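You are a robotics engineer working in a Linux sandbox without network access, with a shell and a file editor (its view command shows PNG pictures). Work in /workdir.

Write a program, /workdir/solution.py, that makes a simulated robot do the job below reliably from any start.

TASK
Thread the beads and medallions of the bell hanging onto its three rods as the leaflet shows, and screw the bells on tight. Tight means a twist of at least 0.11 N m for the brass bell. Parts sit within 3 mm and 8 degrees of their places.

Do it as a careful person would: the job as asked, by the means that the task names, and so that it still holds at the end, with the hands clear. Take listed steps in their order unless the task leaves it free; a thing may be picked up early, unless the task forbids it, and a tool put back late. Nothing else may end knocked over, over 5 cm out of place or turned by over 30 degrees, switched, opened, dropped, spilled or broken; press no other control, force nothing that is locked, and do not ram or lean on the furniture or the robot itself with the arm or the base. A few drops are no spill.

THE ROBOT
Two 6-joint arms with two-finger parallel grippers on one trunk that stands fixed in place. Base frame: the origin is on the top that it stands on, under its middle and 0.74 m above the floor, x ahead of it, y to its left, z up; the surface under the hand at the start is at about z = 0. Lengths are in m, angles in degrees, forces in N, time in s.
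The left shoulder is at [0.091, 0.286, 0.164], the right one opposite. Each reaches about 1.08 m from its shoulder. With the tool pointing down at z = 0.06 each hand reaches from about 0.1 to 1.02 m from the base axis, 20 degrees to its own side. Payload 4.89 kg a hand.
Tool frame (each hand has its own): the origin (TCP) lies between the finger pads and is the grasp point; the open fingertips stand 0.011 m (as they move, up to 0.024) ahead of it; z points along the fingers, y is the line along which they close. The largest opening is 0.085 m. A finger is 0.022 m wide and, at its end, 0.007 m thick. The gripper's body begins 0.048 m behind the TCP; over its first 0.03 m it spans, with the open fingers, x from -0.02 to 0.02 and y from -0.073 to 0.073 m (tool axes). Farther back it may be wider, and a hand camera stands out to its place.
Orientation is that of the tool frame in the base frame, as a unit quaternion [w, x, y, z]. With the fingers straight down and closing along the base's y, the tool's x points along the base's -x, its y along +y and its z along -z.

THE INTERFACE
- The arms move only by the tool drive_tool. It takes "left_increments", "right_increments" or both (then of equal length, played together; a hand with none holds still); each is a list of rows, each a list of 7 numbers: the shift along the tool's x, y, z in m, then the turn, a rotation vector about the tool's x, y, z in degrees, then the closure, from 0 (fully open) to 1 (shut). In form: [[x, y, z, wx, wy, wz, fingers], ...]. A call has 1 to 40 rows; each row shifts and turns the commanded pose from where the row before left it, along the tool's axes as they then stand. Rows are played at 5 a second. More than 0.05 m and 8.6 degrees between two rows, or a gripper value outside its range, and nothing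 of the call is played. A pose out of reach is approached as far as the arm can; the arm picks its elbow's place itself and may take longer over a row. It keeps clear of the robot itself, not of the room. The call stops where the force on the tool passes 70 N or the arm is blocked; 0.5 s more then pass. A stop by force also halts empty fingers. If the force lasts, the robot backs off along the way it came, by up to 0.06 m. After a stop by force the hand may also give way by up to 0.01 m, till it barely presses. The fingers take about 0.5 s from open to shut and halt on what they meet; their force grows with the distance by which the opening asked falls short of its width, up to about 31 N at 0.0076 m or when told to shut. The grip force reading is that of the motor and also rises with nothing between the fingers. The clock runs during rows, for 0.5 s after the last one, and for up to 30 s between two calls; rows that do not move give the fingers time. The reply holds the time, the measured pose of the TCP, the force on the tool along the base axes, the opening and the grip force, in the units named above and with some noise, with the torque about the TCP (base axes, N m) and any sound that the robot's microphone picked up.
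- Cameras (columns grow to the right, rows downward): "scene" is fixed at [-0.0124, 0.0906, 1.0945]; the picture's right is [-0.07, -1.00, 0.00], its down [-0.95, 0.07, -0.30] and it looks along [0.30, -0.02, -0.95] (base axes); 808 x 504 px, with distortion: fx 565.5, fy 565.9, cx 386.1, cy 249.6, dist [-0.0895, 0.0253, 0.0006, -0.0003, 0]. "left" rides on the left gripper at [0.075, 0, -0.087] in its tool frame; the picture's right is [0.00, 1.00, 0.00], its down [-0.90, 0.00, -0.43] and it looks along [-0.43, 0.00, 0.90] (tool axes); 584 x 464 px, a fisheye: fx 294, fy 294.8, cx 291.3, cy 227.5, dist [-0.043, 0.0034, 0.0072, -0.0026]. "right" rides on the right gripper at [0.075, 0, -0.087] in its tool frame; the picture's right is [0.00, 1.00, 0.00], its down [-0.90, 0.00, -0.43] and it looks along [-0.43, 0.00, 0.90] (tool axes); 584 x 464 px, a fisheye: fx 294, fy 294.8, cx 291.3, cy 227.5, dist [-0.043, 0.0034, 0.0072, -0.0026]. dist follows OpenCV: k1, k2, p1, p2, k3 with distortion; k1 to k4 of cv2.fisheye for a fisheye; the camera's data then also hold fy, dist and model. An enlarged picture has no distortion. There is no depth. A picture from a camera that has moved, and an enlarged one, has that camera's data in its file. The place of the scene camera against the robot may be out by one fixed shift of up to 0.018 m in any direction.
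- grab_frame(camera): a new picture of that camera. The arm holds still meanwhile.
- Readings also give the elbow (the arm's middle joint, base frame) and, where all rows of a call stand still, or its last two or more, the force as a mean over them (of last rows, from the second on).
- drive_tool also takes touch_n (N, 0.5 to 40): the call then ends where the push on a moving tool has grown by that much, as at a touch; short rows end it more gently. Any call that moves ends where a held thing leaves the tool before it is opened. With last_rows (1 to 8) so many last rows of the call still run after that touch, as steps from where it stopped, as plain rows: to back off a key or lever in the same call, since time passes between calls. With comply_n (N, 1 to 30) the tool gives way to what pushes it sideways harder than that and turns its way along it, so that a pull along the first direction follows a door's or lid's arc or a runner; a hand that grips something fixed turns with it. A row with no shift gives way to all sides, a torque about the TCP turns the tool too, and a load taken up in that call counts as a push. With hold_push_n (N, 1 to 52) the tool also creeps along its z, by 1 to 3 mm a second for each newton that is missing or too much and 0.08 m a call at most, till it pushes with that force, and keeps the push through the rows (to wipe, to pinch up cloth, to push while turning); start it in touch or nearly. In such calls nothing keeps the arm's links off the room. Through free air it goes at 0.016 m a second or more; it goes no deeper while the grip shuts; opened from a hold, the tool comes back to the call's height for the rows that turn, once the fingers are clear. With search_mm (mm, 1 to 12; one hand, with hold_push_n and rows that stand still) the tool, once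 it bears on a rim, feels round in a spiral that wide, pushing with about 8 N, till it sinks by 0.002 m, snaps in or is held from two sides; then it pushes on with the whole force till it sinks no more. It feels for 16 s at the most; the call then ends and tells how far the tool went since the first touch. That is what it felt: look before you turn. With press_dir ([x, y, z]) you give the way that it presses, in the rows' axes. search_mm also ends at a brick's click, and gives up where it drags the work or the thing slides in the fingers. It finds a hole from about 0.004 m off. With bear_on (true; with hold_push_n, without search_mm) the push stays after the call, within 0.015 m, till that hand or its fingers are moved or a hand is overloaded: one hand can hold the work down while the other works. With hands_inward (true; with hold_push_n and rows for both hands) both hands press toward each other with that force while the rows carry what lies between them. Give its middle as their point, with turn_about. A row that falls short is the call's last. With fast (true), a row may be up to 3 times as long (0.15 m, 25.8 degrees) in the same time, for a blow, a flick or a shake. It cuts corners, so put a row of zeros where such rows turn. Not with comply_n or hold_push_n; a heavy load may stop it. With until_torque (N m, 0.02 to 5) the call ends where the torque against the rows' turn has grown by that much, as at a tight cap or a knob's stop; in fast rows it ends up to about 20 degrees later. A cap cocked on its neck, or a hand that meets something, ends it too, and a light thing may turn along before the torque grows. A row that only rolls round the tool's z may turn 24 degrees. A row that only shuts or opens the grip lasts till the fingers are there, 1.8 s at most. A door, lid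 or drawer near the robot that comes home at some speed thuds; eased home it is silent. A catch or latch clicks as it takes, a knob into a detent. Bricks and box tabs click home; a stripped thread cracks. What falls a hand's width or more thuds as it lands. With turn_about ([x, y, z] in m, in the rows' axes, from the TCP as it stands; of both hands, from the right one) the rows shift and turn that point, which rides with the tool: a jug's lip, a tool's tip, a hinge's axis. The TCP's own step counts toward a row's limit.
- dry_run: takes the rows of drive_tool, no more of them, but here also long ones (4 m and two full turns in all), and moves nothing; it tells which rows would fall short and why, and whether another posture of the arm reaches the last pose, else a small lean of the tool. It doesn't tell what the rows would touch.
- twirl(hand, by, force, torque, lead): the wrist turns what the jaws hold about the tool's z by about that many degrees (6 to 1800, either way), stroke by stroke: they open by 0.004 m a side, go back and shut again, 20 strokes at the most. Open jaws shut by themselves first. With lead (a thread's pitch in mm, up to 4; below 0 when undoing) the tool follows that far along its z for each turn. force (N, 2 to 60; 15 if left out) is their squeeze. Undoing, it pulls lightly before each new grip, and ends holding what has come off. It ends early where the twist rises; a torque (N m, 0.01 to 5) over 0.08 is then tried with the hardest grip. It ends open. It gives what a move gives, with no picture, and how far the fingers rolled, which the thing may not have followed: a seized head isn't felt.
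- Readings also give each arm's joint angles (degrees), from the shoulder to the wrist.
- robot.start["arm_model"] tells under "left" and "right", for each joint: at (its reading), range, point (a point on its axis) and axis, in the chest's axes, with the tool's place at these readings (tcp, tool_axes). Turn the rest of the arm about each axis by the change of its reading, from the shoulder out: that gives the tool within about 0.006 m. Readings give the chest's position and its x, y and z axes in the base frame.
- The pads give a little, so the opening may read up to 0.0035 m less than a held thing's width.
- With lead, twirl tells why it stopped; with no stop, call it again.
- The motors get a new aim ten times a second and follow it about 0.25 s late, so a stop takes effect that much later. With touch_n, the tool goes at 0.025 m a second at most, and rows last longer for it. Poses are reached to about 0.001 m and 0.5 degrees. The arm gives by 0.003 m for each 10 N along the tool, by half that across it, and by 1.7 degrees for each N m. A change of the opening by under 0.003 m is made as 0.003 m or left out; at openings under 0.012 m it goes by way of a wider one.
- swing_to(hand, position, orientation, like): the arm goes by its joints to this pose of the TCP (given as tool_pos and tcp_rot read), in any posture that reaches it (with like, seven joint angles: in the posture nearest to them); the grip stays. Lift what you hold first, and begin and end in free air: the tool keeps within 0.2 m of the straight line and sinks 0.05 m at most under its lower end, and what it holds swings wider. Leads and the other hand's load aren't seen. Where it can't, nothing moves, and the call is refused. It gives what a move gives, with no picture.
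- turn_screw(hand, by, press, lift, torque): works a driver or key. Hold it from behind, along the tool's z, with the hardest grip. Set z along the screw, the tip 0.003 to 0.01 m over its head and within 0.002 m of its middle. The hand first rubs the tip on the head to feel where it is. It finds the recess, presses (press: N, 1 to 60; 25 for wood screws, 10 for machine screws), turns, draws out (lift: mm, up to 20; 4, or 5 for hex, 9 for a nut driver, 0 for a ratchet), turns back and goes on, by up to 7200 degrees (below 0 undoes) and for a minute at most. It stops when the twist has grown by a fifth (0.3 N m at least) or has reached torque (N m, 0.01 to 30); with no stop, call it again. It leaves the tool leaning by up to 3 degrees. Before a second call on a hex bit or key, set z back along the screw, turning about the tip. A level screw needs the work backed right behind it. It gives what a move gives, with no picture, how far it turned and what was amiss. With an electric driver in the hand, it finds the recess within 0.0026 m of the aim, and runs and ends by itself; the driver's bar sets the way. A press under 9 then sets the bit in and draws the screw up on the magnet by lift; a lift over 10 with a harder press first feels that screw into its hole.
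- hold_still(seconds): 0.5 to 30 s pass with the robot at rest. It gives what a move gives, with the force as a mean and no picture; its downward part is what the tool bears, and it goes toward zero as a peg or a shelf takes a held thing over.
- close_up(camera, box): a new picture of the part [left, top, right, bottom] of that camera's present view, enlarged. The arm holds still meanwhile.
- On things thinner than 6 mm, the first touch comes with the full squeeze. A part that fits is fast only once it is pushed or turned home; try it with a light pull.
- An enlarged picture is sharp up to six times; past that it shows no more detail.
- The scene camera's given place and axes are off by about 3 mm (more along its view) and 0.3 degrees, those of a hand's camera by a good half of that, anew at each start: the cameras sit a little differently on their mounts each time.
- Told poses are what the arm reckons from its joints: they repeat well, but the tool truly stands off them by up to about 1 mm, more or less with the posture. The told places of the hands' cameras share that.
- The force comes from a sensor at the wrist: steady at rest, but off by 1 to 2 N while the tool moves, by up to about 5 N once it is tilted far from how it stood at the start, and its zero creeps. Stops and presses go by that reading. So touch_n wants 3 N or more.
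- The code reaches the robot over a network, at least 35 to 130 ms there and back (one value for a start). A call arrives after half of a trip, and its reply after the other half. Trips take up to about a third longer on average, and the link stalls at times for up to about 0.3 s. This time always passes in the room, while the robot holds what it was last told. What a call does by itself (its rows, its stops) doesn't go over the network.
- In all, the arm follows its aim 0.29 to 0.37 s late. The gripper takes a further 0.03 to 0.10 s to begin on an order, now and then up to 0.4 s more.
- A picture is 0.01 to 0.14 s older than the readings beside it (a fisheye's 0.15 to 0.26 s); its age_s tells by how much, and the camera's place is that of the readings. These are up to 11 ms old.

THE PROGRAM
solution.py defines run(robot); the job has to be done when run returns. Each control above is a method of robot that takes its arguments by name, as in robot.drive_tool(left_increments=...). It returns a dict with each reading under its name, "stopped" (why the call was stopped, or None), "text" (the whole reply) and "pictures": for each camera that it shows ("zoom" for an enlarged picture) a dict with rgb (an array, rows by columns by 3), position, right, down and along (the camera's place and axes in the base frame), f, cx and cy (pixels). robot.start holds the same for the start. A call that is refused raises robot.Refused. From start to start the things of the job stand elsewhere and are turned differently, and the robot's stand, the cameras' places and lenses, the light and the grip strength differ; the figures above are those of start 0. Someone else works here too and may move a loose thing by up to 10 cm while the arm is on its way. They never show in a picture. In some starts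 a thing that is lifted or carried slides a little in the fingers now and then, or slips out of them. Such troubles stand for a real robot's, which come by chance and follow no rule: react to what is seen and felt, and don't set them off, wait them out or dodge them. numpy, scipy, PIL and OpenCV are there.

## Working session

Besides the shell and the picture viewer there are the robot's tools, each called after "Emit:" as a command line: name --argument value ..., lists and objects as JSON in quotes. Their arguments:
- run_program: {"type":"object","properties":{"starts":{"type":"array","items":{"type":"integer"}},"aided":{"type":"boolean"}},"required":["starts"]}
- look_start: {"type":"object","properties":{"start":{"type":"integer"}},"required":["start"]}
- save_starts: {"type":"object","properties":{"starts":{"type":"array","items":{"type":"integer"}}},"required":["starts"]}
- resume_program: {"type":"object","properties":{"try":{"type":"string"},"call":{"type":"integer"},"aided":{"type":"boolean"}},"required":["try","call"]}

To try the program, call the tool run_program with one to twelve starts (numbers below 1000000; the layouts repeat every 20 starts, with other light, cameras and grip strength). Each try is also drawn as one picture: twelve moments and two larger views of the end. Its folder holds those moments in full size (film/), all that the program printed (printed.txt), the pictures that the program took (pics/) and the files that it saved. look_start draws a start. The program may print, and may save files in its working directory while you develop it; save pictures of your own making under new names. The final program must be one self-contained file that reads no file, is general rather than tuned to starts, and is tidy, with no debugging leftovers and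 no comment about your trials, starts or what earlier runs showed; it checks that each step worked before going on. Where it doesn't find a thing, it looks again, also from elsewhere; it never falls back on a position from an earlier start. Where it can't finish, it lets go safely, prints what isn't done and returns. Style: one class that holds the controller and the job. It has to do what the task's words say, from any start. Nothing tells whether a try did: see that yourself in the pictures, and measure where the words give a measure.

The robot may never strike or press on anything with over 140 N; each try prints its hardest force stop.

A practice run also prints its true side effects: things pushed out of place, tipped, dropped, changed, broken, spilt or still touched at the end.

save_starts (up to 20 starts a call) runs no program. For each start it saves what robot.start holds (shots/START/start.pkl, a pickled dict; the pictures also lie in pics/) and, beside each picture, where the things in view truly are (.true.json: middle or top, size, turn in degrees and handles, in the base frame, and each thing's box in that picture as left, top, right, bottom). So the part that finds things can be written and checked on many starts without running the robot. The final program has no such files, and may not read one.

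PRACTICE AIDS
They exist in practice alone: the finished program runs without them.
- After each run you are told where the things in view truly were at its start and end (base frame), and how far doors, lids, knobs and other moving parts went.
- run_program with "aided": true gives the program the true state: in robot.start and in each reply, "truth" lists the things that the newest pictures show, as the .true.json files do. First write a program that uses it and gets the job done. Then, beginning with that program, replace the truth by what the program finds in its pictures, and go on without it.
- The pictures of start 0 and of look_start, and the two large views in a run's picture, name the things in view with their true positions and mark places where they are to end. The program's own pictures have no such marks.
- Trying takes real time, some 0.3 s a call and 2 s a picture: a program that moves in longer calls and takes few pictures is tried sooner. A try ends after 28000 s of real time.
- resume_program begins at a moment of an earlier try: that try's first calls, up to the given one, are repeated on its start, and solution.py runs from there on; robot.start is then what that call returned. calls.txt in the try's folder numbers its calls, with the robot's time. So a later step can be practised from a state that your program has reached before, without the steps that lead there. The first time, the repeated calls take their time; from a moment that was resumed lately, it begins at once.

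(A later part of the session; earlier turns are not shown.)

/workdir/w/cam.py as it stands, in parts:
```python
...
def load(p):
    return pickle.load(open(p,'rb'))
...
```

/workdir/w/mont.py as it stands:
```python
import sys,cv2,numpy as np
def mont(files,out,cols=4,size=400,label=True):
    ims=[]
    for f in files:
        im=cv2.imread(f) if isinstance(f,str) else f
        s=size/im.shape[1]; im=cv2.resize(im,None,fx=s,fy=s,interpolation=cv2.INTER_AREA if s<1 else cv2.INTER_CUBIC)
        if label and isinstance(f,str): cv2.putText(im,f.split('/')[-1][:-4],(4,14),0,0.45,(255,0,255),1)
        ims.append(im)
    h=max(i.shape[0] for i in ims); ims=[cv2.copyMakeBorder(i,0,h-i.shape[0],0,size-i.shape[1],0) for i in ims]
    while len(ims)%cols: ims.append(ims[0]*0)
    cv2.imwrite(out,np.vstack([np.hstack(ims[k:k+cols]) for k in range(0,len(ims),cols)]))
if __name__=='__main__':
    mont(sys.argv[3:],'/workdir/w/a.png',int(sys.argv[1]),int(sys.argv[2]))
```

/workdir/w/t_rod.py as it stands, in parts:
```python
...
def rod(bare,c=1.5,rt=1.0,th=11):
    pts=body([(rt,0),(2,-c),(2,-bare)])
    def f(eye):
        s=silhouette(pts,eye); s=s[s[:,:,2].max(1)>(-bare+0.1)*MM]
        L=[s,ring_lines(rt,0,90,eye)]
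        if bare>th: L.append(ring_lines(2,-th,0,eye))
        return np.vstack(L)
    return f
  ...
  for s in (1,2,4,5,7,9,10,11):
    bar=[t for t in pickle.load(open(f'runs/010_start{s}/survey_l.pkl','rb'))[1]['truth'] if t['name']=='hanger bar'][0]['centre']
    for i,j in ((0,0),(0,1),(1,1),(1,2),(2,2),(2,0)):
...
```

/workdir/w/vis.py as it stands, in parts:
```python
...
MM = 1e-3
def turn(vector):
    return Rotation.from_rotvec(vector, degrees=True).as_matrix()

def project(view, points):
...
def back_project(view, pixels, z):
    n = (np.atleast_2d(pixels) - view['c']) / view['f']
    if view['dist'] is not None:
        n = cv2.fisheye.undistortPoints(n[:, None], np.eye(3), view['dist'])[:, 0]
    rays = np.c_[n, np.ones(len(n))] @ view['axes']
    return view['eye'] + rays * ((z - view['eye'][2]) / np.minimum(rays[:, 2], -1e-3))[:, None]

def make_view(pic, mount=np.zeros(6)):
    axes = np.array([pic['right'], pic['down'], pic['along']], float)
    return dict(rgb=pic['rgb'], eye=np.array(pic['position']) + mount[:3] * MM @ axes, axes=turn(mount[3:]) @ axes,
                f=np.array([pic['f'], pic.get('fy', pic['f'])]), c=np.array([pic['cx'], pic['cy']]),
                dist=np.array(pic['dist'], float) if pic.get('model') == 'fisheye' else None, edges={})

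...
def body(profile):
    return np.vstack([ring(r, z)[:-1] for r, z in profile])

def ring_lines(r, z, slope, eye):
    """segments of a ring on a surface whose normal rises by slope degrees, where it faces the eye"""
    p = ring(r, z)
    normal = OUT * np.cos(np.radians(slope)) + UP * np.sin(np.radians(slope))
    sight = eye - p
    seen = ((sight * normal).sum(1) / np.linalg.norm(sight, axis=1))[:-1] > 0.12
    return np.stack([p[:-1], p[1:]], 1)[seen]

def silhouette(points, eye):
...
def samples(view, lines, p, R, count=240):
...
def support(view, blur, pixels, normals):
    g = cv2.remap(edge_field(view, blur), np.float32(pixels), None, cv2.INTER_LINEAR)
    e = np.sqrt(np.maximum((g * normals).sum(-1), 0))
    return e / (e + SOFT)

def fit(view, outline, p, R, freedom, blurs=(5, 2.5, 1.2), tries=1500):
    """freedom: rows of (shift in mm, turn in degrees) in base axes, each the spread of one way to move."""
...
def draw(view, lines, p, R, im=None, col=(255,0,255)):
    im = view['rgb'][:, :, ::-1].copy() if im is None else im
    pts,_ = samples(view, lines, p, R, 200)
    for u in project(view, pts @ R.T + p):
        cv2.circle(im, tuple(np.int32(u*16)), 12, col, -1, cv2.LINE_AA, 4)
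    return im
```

View /workdir/w/a.png

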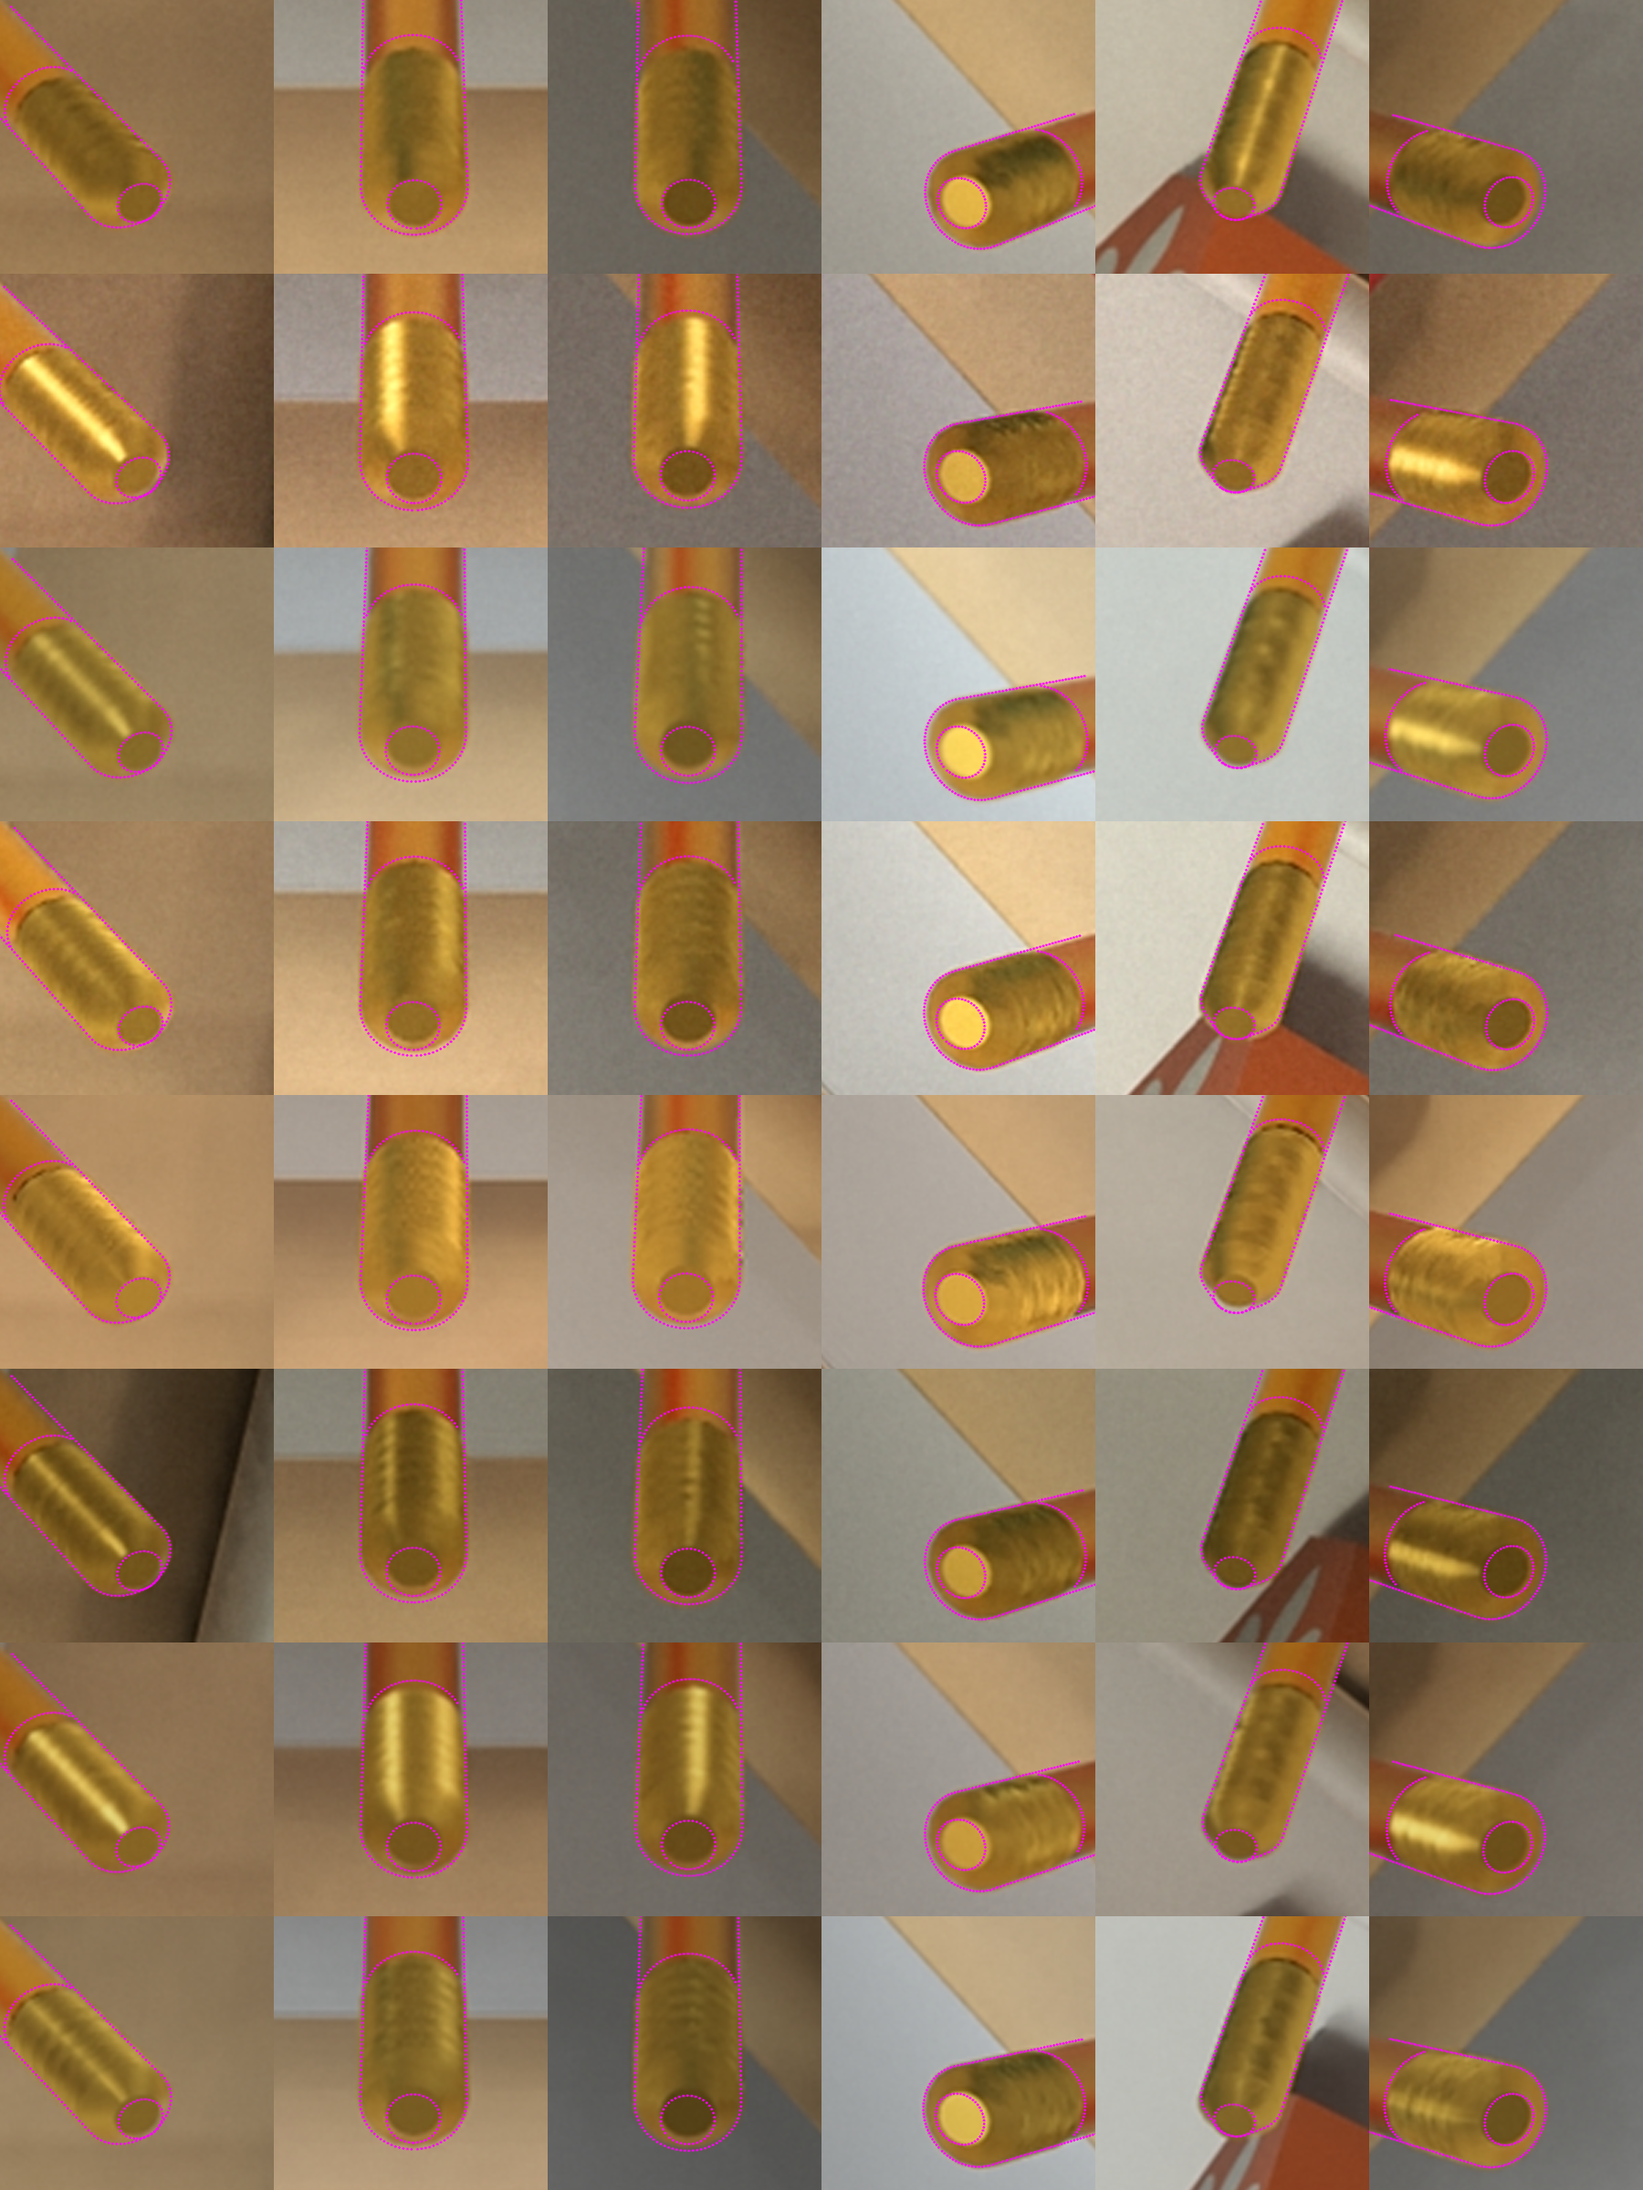

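```bash
cd /workdir && cat > w/t_cal.py <<'E'
import sys,pickle,time; sys.path.insert(0,'w')
from vis import *; from mont import mont
from t_rod import rod
np.set_printoptions(precision=2,suppress=True,linewidth=200)
def bundle(obs,tips0,show=False):
    def res(x):
        tips=tips0+np.c_[x[6:].reshape(3,2),np.zeros(3)]*MM
        r=[]
        for pic,j,uv in obs:
            v=make_view(pic,x[:6]); r.append((back_project(v,uv,tips[j][2])[0]-tips[j])[:2]/MM/0.2)
        d=np.linalg.norm(np.diff(tips,axis=0),axis=1)
        return np.r_[np.ravel(r),x[:3]/2,x[3:6]/0.2,(d-0.08)/MM/0.2]
    s=least_squares(res,np.zeros(12),loss='soft_l1')
    return s.x[:6],tips0+np.c_[s.x[6:].reshape(3,2),np.zeros(3)]*MM,res(s.x)[:2*len(obs)].reshape(-1,2)*0.2
if __name__=='__main__':
  CAL={}
  for run in ['010_start%d'%s for s in (1,2,4,5,7,9,10,11)]+['009_start6']:
    bar=[t for t in pickle.load(open(f'runs/{run}/survey_l.pkl','rb'))[1]['truth'] if t['name']=='hanger bar'][0]['centre']
    T=np.array([[bar[0],bar[1]+0.08*(1-j),0.135] for j in range(3)])
    for h in ('left','right'):
        obs=[];scs=[]
        for i in range(3):
          for j in range(3):
            pic,rep=pickle.load(open(f'runs/{run}/cal_{h}{i}_{j}.pkl','rb'))
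            v=make_view(pic)
            q,Q,sc=fit(v,rod(20,1.6,0.92,10.4),T[j],np.eye(3),np.diag([2,2,0,0,0,0])[:2])
            obs.append((pic,j,project(v,q))); scs.append(sc)
        m,tips,r=bundle(obs,T)
        print(run,h,'mount',m,'tips',((tips-T)[:,:2]/MM).ravel(),'rms',round(np.sqrt((r**2).mean()),2),'max',round(abs(r).max(),2),'minscore',round(min(scs),2))
        CAL[run,h]=(m,tips)
  pickle.dump(CAL,open('w/cal.pkl','wb'))
E
python3 w/t_cal.py
```

```text
010_start1 left mount [-0.17 -1.15 -2.69  0.08  0.01 -0.  ] tips [ 0.5  -0.08  0.42 -0.05  0.25 -0.04] rms 0.07 max 0.12 minscore 0.67
010_start1 right mount [0.19 0.56 0.39 0.03 0.11 0.05] tips [ 0.44 -0.07  0.52 -0.09  0.56 -0.07] rms 0.1 max 0.27 minscore 0.72
010_start2 left mount [0.43 1.99 1.47 0.02 0.   0.01] tips [ 0.06  0.    0.09 -0.05  0.14 -0.02] rms 0.13 max 0.29 minscore 0.67
010_start2 right mount [-0.7  -0.97  2.05  0.    0.11  0.03] tips [ 0.57 -0.06  0.6  -0.06  0.55 -0.09] rms 0.13 max 0.47 minscore 0.68
010_start4 left mount [0.6  1.72 1.28 0.12 0.02 0.02] tips [-0.24  0.69 -0.34  0.69 -0.52  0.67] rms 0.06 max 0.15 minscore 0.67
010_start4 right mount [ 0.78 -0.93 -2.88  0.11 -0.01  0.  ] tips [-0.81  0.23 -0.39  0.3  -0.24  0.28] rms 0.3 max 1.17 minscore 0.66
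010_start5 left mount [ 1.37 -2.22 -0.56 -0.04  0.01  0.02] tips [0.08 0.6  0.08 0.63 0.02 0.61] rms 0.1 max 0.21 minscore 0.69
010_start5 right mount [-0.31 -0.51  3.08  0.04  0.11  0.04] tips [0.27 0.2  0.27 0.2  0.23 0.16] rms 0.11 max 0.29 minscore 0.72
010_start7 left mount [ 0.73  0.12  1.86  0.03 -0.16 -0.05] tips [-0.87  0.07 -0.71  0.03 -0.66  0.05] rms 0.24 max 0.91 minscore 0.67
010_start7 right mount [ 0.08  0.15  1.02  0.1  -0.03 -0.01] tips [ 0.16 -0.51  0.17 -0.5   0.07 -0.53] rms 0.14 max 0.34 minscore 0.67
010_start9 left mount [ 0.12  0.93 -0.62  0.13  0.02  0.01] tips [0.   0.77 0.22 0.82 0.31 0.79] rms 0.09 max 0.19 minscore 0.69
010_start9 right mount [ 0.27  0.5  -2.67  0.02 -0.03 -0.01] tips [-0.23  0.49  0.2   0.52  0.55  0.53] rms 0.09 max 0.19 minscore 0.64
010_start10 left mount [-0.15  0.33 -1.56 -0.03 -0.13 -0.06] tips [0.33 0.02 0.35 0.03 0.33 0.05] rms 0.16 max 0.58 minscore 0.66
010_start10 right mount [ 0.48 -0.84 -0.13 -0.01  0.09  0.05] tips [-0.23 -0.35  0.1  -0.34  0.39 -0.33] rms 0.35 max 1.14 minscore 0.66
010_start11 left mount [-0.03  0.8   2.28  0.01 -0.15 -0.06] tips [0.55 0.41 0.52 0.42 0.34 0.38] rms 0.14 max 0.42 minscore 0.69
010_start11 right mount [-0.45  1.44 -1.11  0.11 -0.04 -0.03] tips [0.46 0.11 0.63 0.11 0.77 0.13] rms 0.11 max 0.2 minscore 0.67
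009_start6 left mount [ 0.05  0.93 -0.2  -0.02  0.03  0.01] tips [0.84 0.03 0.61 0.04 0.17 0.04] rms 0.05 max 0.11 minscore 0.69
009_start6 right mount [ 1.25  0.15  1.85 -0.11  0.02  0.03] tips [1.15 0.15 0.72 0.13 0.38 0.12] rms 0.13 max 0.34 minscore 0.72
```

```bash
cd /workdir && cat > w/t_cal2.py <<'E'
import sys,pickle,time; sys.path.insert(0,'w')
from vis import *; from mont import mont
from t_rod import rod
from t_cal import bundle
ims=[]
for run,h in (('010_start4','right'),('010_start10','right'),('010_start7','left')):
    bar=[t for t in pickle.load(open(f'runs/{run}/survey_l.pkl','rb'))[1]['truth'] if t['name']=='hanger bar'][0]['centre']
    T=np.array([[bar[0],bar[1]+0.08*(1-j),0.135] for j in range(3)])
    obs=[];scs=[]
    for i in range(3):
          for j in range(3):
            pic,rep=pickle.load(open(f'runs/{run}/cal_{h}{i}_{j}.pkl','rb'))
            v=make_view(pic)
            q,Q,sc=fit(v,rod(20,1.6,0.92,10.4),T[j],np.eye(3),np.diag([2,2,0,0,0,0])[:2])
            obs.append((pic,j,project(v,q))); scs.append(sc)
            print(i,j,pic['position'],pic['age_s'],round(sc,2))
    m,tips,r=bundle(obs,T); print(r.T)
E
python3 w/t_cal2.py; grep -n "go r" runs/010_start4/log.txt | head -12 | cut -c1-200
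```

```text
0 0 [ 0.22 -0.13  0.29] 0.23 0.73
0 1 [ 0.22 -0.13  0.29] 0.233 0.72
0 2 [ 0.22 -0.13  0.29] 0.227 0.66
1 0 [ 0.25 -0.19  0.29] 0.258 0.72
1 1 [ 0.25 -0.19  0.29] 0.227 0.73
1 2 [ 0.25 -0.19  0.29] 0.244 0.67
2 0 [ 0.25 -0.07  0.29] 0.248 0.79
2 1 [ 0.25 -0.07  0.29] 0.242 0.73
2 2 [ 0.25 -0.07  0.29] 0.245 0.74
[[ 0.01  0.13  0.18  0.02  0.04 -0.09 -0.03 -0.21 -0.05]
 [ 1.17  0.34  0.03 -0.18 -0.03 -0.1  -0.17 -0.06  0.03]]
0 0 [ 0.22 -0.03  0.29] 0.247 0.69
0 1 [ 0.22 -0.03  0.29] 0.25 0.74
0 2 [ 0.22 -0.03  0.29] 0.243 0.66
1 0 [ 0.25 -0.09  0.29] 0.231 0.72
1 1 [ 0.25 -0.09  0.29] 0.234 0.73
1 2 [ 0.25 -0.09  0.29] 0.247 0.75
2 0 [0.25 0.03 0.29] 0.243 0.8
2 1 [0.25 0.03 0.29] 0.246 0.73
2 2 [0.25 0.03 0.29] 0.249 0.76
[[ 0.22  0.14  0.05  0.02 -0.01 -0.03 -0.28 -0.12 -0.03]
 [ 1.14  0.63  0.44 -0.25 -0.12 -0.11 -0.05 -0.1  -0.09]]
0 0 [ 0.22 -0.13  0.29] 0.232 0.67
0 1 [ 0.22 -0.13  0.29] 0.232 0.71
0 2 [ 0.22 -0.13  0.29] 0.245 0.72
1 0 [ 0.25 -0.19  0.29] 0.236 0.78
1 1 [ 0.25 -0.19  0.29] 0.249 0.73
1 2 [ 0.25 -0.19  0.29] 0.231 0.79
2 0 [ 0.25 -0.07  0.29] 0.241 0.74
2 1 [ 0.25 -0.07  0.29] 0.24 0.79
2 2 [ 0.25 -0.07  0.29] 0.23 0.79
[[-0.27 -0.04  0.    0.    0.01  0.01  0.26  0.02 -0.01]
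 [-0.91 -0.14 -0.03  0.09  0.13  0.02  0.23 -0.05  0.02]]
3:4.5 go r [ 0.596  -0.2967  0.4001] err [0.1 0.  0.1] rot [0. 0. 0.] F [-0.4, -0.1, -0.8] T [0.01, -0.07, 0.0] gap 0.0852 0.1  
4:6.6 go r [ 0.3798 -0.46    0.4001] err [-0.2  0.   0.1] rot [ 0.2 -0.1  0. ] F [-0.1, 0.2, -0.2] T [-0.02, 0.0, 0.0] gap 0.0852 0.2  
10:23.3 go r [ 0.3502 -0.3302  0.2497] err [ 0.2 -0.2 -0.3] rot [-0.1  0.1  0. ] F [0.2, -0.5, 0.1] T [0.07, 0.01, 0.01] gap 0.0852 0.0  
11:25.2 go r [ 0.295  -0.1301  0.2042] err [ 0.  -0.1 -0.8] rot [-0.3  0.1  0. ] F [-0.2, -0.5, -0.1] T [0.09, -0.03, 0.01] gap 0.0852 0.0  
12:27.5 go r [ 0.2952 -0.1301  0.2041] err [ 0.2 -0.1 -0.9] rot [-0.   0.1  0.2] F [0.1, -0.3, 0.0] T [0.04, -0.01, 0.0] gap 0.0852 0.1  
13:31.0 go r [ 0.2953 -0.1302  0.2045] err [ 0.3 -0.2 -0.5] rot [-0.1  0.  -0.1] F [0.4, -0.3, 0.1] T [0.03, 0.04, -0.01] gap 0.0852 0.0  
14:33.9 go r [ 0.379  -0.4612  0.399 ] err [-1.  -1.2 -1. ] rot [ 0.3 -0.2 -0.1] F [0.0, 0.0, -0.4] T [-0.01, 0.01, 0.0] gap 0.0852 0.1  
58:98.6 go r [ 0.3494 -0.401   0.2297] err [-0.6  0.  -0.3] rot [ 0.1  0.1 -0.1] F [0.2, -0.4, 0.2] T [0.05, 0.03, 0.01] gap 0.0364 0.1  
59:99.9 go r [ 0.3495 -0.4014  0.1203] err [-0.5 -0.4 -0.7] rot [ 0.3  0.2 -0.2] F [0.3, -0.1, 0.2] T [0.02, 0.04, 0.01] gap 0.0364 0.0  
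60:101.4 go r [ 0.3499 -0.4016  0.0514] err [-0.1 -0.6  0.4] rot [-0.2 -0.1  0.3] F [0.1, -0.2, 0.2] T [0.02, 0.02, 0.01] gap 0.0364 0.0  
63:105.1 go r [ 0.349  -0.4011  0.2306] err [-1.  -0.1  0.6] rot [ 0.1 -0.1 -0.2] F [-0.1, -0.2, -1.1] T [0.03, -0.01, -0.01] gap 0.016 35.7  
64:107.7 go r [ 0.2951 -0.0509  0.2294] err [ 0.1 -0.2 -0.6] rot [ 0.2 -0.  -0.2] F [-0.1, -0.6, -0.7] T [0.07, -0.02, 0.0] gap 0.016 35.2  
```

```bash
cd /workdir && cat > w/t_shape.py <<'E'
import sys,pickle,time,glob; sys.path.insert(0,'w')
from vis import *; from mont import mont
from scipy.optimize import minimize
np.set_printoptions(precision=2,suppress=True,linewidth=200)
CAL=pickle.load(open('w/cal.pkl','rb'))
def round_(R=11.3,c=11.0,s=1.1,rs=11.35,r1=3.6,z1=10,r2=2.5,z2=8.9):
    z=np.linspace(-10,10,13); pts=body(zip(R*np.sqrt(np.maximum(1-(z/c)**2,0.01)),z))
    return lambda e: np.vstack([silhouette(pts,e),ring_lines(rs,s,5,e),ring_lines(rs,-s,-5,e),ring_lines(r1,z1,90,e),ring_lines(r2,z2,90,e)])
def barrel(R=11.3,a=8.5,rm=9.5,re=6.5,zs=4.5,w=0.7,r1=3.6,r2=2.5,z2=11.9):
    pr=[(R,a),(rm,(a+13)/2),(re,13)]; pts=body(pr+[(r,-z) for r,z in pr])
    return lambda e: np.vstack([silhouette(pts,e)]+[ring_lines(R,z,0,e) for z in (zs+w,zs-w,-zs+w,-zs-w)]+[ring_lines(r1,13,90,e),ring_lines(r2,z2,90,e)])
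def medal(A=22,T=8,r1=3.6,r2=2.5,d=1.1):
    a=np.radians(22.5+45*np.arange(9)); c=np.c_[np.cos(a),0*a,np.sin(a)]*A/np.cos(np.pi/8)*MM; y=np.array([0,T*MM,0])
    def f(e):
        mid=(c[:-1]+c[1:])/2; side=((e-mid)*mid).sum(1)>0
        L=[np.stack([c[:-1]-y,c[:-1]+y],1)[side|np.roll(side,1)]]
        for s in(1,-1): L.append(np.stack([c[:-1]+s*y,c[1:]+s*y],1)[side|(s*e[1]>y[1])])
        return np.vstack(L+[ring_lines(r1,A,90,e),ring_lines(r2,A-d,90,e)])
    return f
def bell(ro=15.8,ri=14.7,rf=9.5,zf=-5,rc=3.4,zc=8,rt=1.5,zt=11,rb=12.5,zb=-4):
    out=body([(ro,18),(rb,zb)]); cl=body([(rc,zc),(rt,zt),(rc,zc-2)])
    def f(e):
        fl=ring_lines(rf,zf,90,e); m=fl[:,0]+(e-fl[:,0])*((18*MM-fl[:,0,2])/(e[2]-fl[:,0,2]))[:,None]
        return np.vstack([silhouette(out,e),ring_lines(ro,18,0,e),ring_lines(ri,18,90,e),fl[np.hypot(m[:,0],m[:,1])<ri*MM],silhouette(cl,e),ring_lines(rt,zt,90,e)])
    return f
MODEL={'green':round_,'pink':round_,'yellow':barrel,'blue':medal,'orange':medal,'brass':bell}
ZC={'green':0.015,'pink':0.015,'yellow':0.018,'blue':0.027,'orange':0.027,'brass':0.024}
def data(kinds,tags,runs=(1,2,4,5,7,9,10,11),step=1):
    for s in runs:
      for k in kinds:
        for f in sorted(glob.glob(f'runs/010_start{s}/p??_{k}_look.pkl'))[::step]:
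          for tag in tags:
            pic,rep=pickle.load(open(f.replace('look',tag),'rb')); h='left' if k in('green','pink','yellow') else 'right'
            v=make_view(pic,CAL[f'010_start{s}',h][0])
            t=min([t for t in rep['truth'] if k in t['name']],key=lambda t:np.linalg.norm(project(v,np.array(t['centre']))-292))
            P=np.array(t['centre']); 
            if tag in('look','grip'): P[2]=ZC[k]
            yield f.replace('look',tag),k,v,P,turn([0,0,t['yaw']])
def big(v,lines,q,Q):
    b=dict(v,rgb=cv2.resize(v['rgb'],None,fx=2,fy=2,interpolation=cv2.INTER_CUBIC),f=v['f']*2,c=v['c']*2+0.5)
    im=draw(b,lines,q,Q,col=(255,255,0)); uv=project(b,lines.reshape(-1,3)@Q.T+q); c=(uv.max(0)+uv.min(0))/2; r=int((uv.max(0)-uv.min(0)).max()/2+20)
    return cv2.getRectSubPix(im,(2*r,2*r),tuple(map(float,c)))
if __name__=='__main__':
  ims=[]
  for kinds in (['green'],['yellow'],['orange'],['brass']):
    for f,k,v,P,R in data(kinds,['look','grip'],(1,5),9):
        o=MODEL[k](); q,Q,sc=fit(v,o,P,R,np.diag([1.5,1.5,0,0,0,1.5])[[0,1,5] if k in('blue','orange') else [0,1]])
        print(f,(q-P)*1e3,round(sc,2)); ims.append(big(v,o((v['eye']-q)@Q),q,Q))
  mont(ims,'w/a.png',4,480)
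E
python3 w/t_shape.py
```

```text
runs/010_start1/p01_green_look.pkl [-0.42  0.04  0.  ] 0.56
runs/010_start1/p01_green_grip.pkl [-0.31 -0.17  0.  ] 0.59
runs/010_start5/p01_green_look.pkl [-0.09 -0.02  0.  ] 0.62
runs/010_start5/p01_green_grip.pkl [0.26 0.2  0.  ] 0.67
runs/010_start1/p02_yellow_look.pkl [-0.29 -0.35  0.  ] 0.72
runs/010_start1/p02_yellow_grip.pkl [-0.67 -0.02  0.  ] 0.58
runs/010_start5/p02_yellow_look.pkl [-0.58 -0.06  0.  ] 0.73
runs/010_start5/p02_yellow_grip.pkl [-0.76  0.4   0.  ] 0.56
runs/010_start1/p05_orange_look.pkl [ 1.39 -1.28  0.  ] 0.74
runs/010_start1/p05_orange_grip.pkl [ 0.02 -1.    0.  ] 0.62
runs/010_start5/p05_orange_look.pkl [0.41 0.14 0.  ] 0.78
runs/010_start5/p05_orange_grip.pkl [ 0.5  -0.07  0.  ] 0.69
runs/010_start1/p10_brass_look.pkl [ 0.32 -0.35  0.  ] 0.66
runs/010_start1/p10_brass_grip.pkl [ 0.18 -0.24  0.  ] 0.47
runs/010_start5/p10_brass_look.pkl [-0.14  0.18  0.  ] 0.64
runs/010_start5/p10_brass_grip.pkl [-0.03  0.67  0.  ] 0.53
```

View /workdir/w/a.png

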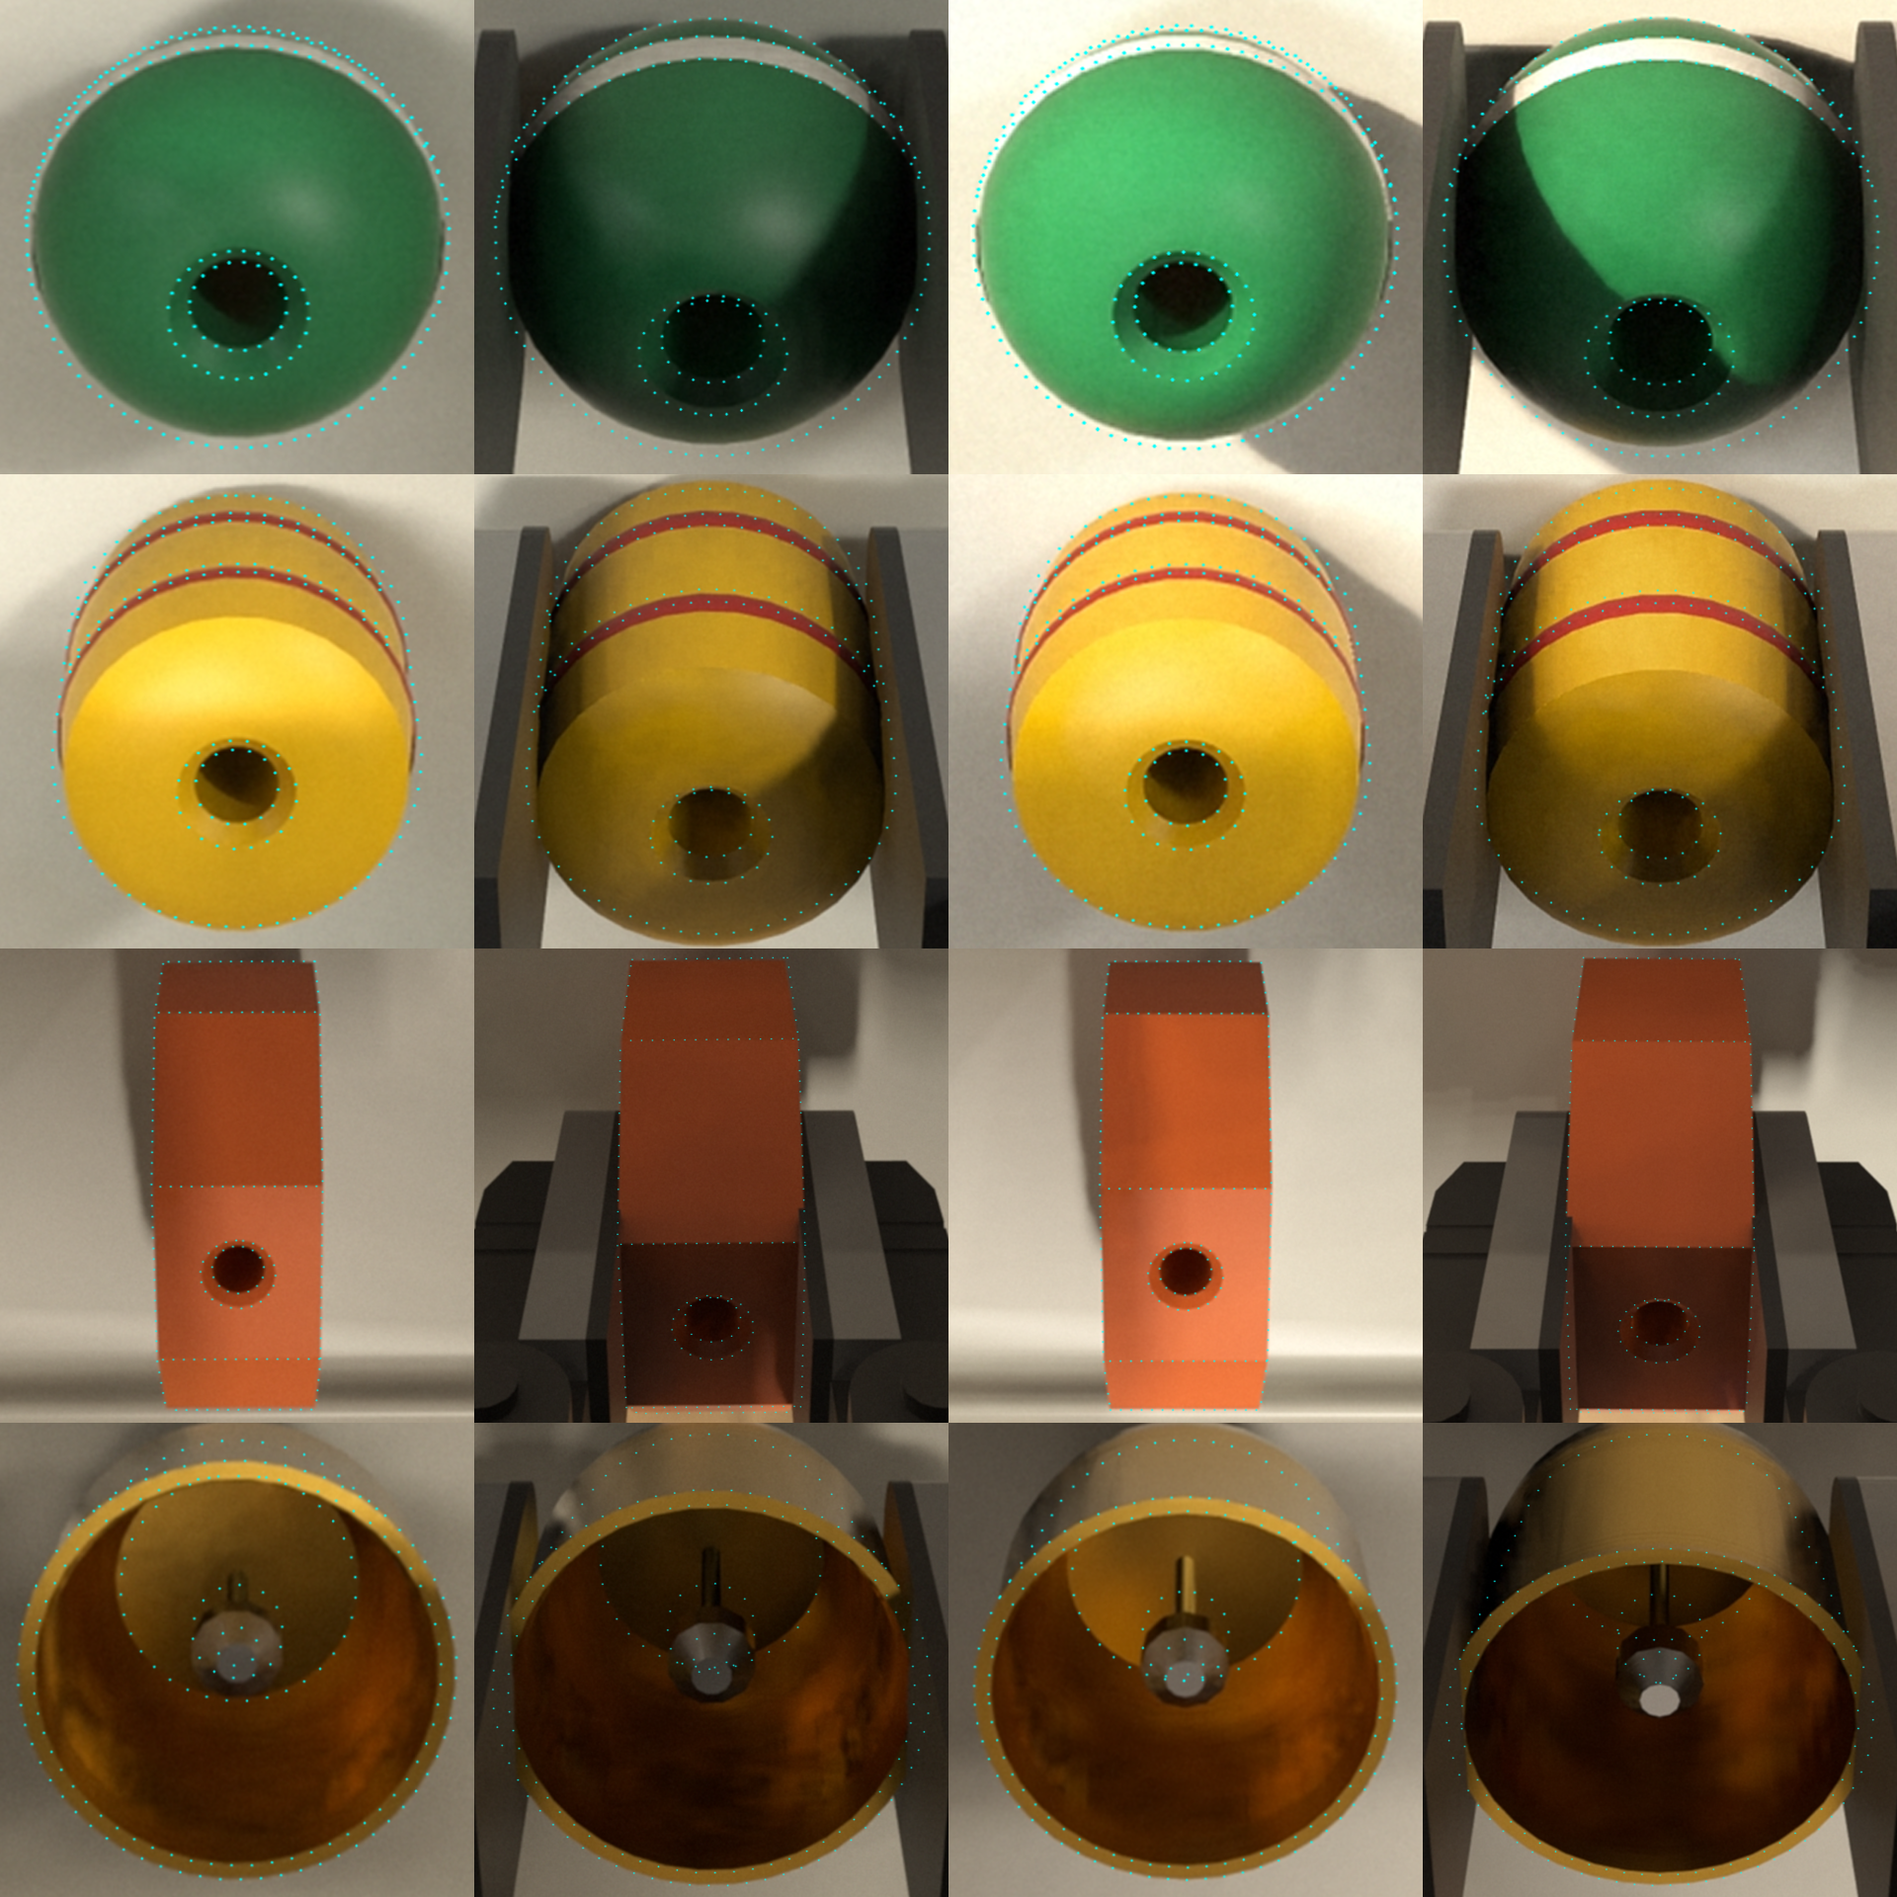

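```bash
cd /workdir && cat > w/t_shape2.py <<'E'
import sys; sys.path.insert(0,'w')
from t_shape import *
import t_shape
def round_(R=10.9,c=10.6,s=1.1,rs=11.0,r1=3.6,z1=10,r2=2.55,z2=8.8):
    z=10*np.sin(np.linspace(-1,1,13)*np.pi/2); pts=body(zip(R*np.sqrt(np.maximum(1-(z/c)**2,0.01)),z))
    return lambda e: np.vstack([silhouette(pts,e),ring_lines(rs,s,5,e),ring_lines(rs,-s,-5,e),ring_lines(r1,z1,90,e),ring_lines(r2,z2,90,e)])
def barrel(R=10.8,a=11,rs=11,zs=4.6,w=0.7,r1=3.6,r2=2.55,z2=11.8):
    pr=[(R,a),(r1,13)]; pts=body(pr+[(r,-z) for r,z in pr])
    return lambda e: np.vstack([silhouette(pts,e)]+[ring_lines(rs,z,0,e) for z in (zs+w,zs-w,-zs+w,-zs-w)]+[ring_lines(R,a,0,e),ring_lines(r1,13,90,e),ring_lines(r2,z2,90,e)])
def bell(ro=15.9,ri=14.7,rf=9.5,zf=-5,rc=3.4,zc=10,zd=7.5,rt=1.5,zt=12.3,rb=13,zb=-6):
    out=body([(ro,18),(rb,zb)]); cl=body([(rc,zc),(rt,zt),(rc,zd)])
    def f(e):
        fl=ring_lines(rf,zf,90,e); m=fl[:,0]+(e-fl[:,0])*((18*MM-fl[:,0,2])/(e[2]-fl[:,0,2]))[:,None]
        return np.vstack([silhouette(out,e),ring_lines(ro,18,0,e),ring_lines(ri,18,90,e),fl[np.hypot(m[:,0],m[:,1])<ri*MM],silhouette(cl,e),ring_lines(rt,zt,90,e)])
    return f
import inspect
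which=sys.argv[1]
M,kinds={'round':(round_,['green','pink']),'barrel':(barrel,['yellow']),'medal':(medal,['blue','orange']),'bell':(bell,['brass'])}[which]
par={k:float(v.default) for k,v in inspect.signature(M).parameters.items()}
D=[list(d) for d in data(kinds,['look','grip'],step=3)]
def score(par,blur):
    o=M(**par); t=0
    for f,k,v,P,R in D:
        pts,n=samples(v,o((v['eye']-P)@R),P,R,400); t+=support(v,blur,project(v,pts@R.T+P)[None],n).mean()
    return t/len(D)
fr=np.diag([1,1,0,0,0,1.])[[0,1,5] if which=='medal' else [0,1]]
for it in range(5):
    o=M(**par)
    for d in D:
        d[3],d[4],sc=fit(d[2],o,d[3],d[4],fr*(1 if it==0 else 0.3),blurs=(2.5,1.2),tries=400)
    for k in par:
        span=np.linspace(-1,1,9)*(1.0 if it==0 else 0.4 if it<3 else 0.16)*(2 if k in('zb','a','zf','zd','zc','zt') else 1)
        sc=[score({**par,k:par[k]+d},2.5 if it==0 else 1.2) for d in span]; par[k]=round(par[k]+span[np.argmax(sc)],2)
    print(which,it,round(score(par,1.2),3),{k:float(v) for k,v in par.items()},flush=True)
o=M(**par)
mont([big(v,o((v['eye']-P)@R),P,R) for f,k,v,P,R in D[4:8]],f'w/s_{which}.png',4,480)
E
(OMP_NUM_THREADS=1 python3 w/t_shape2.py round; OMP_NUM_THREADS=1 python3 w/t_shape2.py medal) & (OMP_NUM_THREADS=1 python3 w/t_shape2.py barrel; OMP_NUM_THREADS=1 python3 w/t_shape2.py bell); wait; python3 w/mont.py 1 1920 w/s_{round,barrel,medal,bell}.png
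```

```text
barrel 0 0.733 {'R': 10.55, 'a': 11.0, 'rs': 11.0, 'zs': 4.85, 'w': 0.95, 'r1': 3.6, 'r2': 2.55, 'z2': 11.8}
barrel 1 0.761 {'R': 10.45, 'a': 11.0, 'rs': 11.0, 'zs': 4.95, 'w': 0.95, 'r1': 3.5, 'r2': 2.55, 'z2': 11.9}
barrel 2 0.762 {'R': 10.45, 'a': 11.0, 'rs': 11.0, 'zs': 4.95, 'w': 0.95, 'r1': 3.6, 'r2': 2.55, 'z2': 11.9}
round 0 0.749 {'R': 10.9, 'c': 10.35, 's': 1.1, 'rs': 11.0, 'r1': 3.6, 'z1': 10.0, 'r2': 2.55, 'z2': 8.8}
barrel 3 0.764 {'R': 10.45, 'a': 10.92, 'rs': 11.0, 'zs': 4.99, 'w': 0.95, 'r1': 3.56, 'r2': 2.51, 'z2': 11.98}
barrel 4 0.765 {'R': 10.45, 'a': 10.92, 'rs': 11.0, 'zs': 4.99, 'w': 0.95, 'r1': 3.56, 'r2': 2.51, 'z2': 11.98}
round 1 0.752 {'R': 11.0, 'c': 10.55, 's': 1.0, 'rs': 11.0, 'r1': 3.5, 'z1': 10.1, 'r2': 2.55, 'z2': 8.9}
round 2 0.757 {'R': 10.9, 'c': 10.85, 's': 1.0, 'rs': 11.0, 'r1': 3.5, 'z1': 10.1, 'r2': 2.55, 'z2': 9.0}
bell 0 0.661 {'ro': 15.65, 'ri': 14.45, 'rf': 9.5, 'zf': -6.5, 'rc': 2.65, 'zc': 11.5, 'zd': 9.0, 'rt': 0.5, 'zt': 13.3, 'rb': 13.5, 'zb': -6.0}
round 3 0.758 {'R': 10.9, 'c': 10.77, 's': 1.0, 'rs': 11.0, 'r1': 3.54, 'z1': 10.1, 'r2': 2.55, 'z2': 9.0}
bell 1 0.702 {'ro': 15.65, 'ri': 14.45, 'rf': 9.7, 'zf': -6.7, 'rc': 2.65, 'zc': 10.9, 'zd': 9.0, 'rt': 0.1, 'zt': 12.9, 'rb': 13.5, 'zb': -5.8}
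round 4 0.759 {'R': 10.9, 'c': 10.81, 's': 1.0, 'rs': 11.0, 'r1': 3.54, 'z1': 10.1, 'r2': 2.55, 'z2': 9.0}
bell 2 0.708 {'ro': 15.65, 'ri': 14.45, 'rf': 9.8, 'zf': -6.9, 'rc': 2.75, 'zc': 10.1, 'zd': 9.0, 'rt': 0.0, 'zt': 12.1, 'rb': 13.5, 'zb': -5.8}
bell 3 0.71 {'ro': 15.69, 'ri': 14.41, 'rf': 9.8, 'zf': -6.9, 'rc': 2.71, 'zc': 10.1, 'zd': 8.92, 'rt': 0.0, 'zt': 11.78, 'rb': 13.54, 'zb': -5.72}
bell 4 0.711 {'ro': 15.69, 'ri': 14.41, 'rf': 9.8, 'zf': -6.9, 'rc': 2.71, 'zc': 10.1, 'zd': 8.92, 'rt': 0.0, 'zt': 11.46, 'rb': 13.58, 'zb': -5.64}
medal 0 0.683 {'A': 21.75, 'T': 7.75, 'r1': 3.35, 'r2': 2.5, 'd': 0.85}
medal 1 0.731 {'A': 21.85, 'T': 7.85, 'r1': 3.45, 'r2': 2.5, 'd': 0.95}
medal 2 0.739 {'A': 21.85, 'T': 7.85, 'r1': 3.45, 'r2': 2.5, 'd': 0.95}
medal 3 0.742 {'A': 21.89, 'T': 7.89, 'r1': 3.45, 'r2': 2.46, 'd': 0.99}
medal 4 0.744 {'A': 21.89, 'T': 7.89, 'r1': 3.45, 'r2': 2.46, 'd': 0.99}
```

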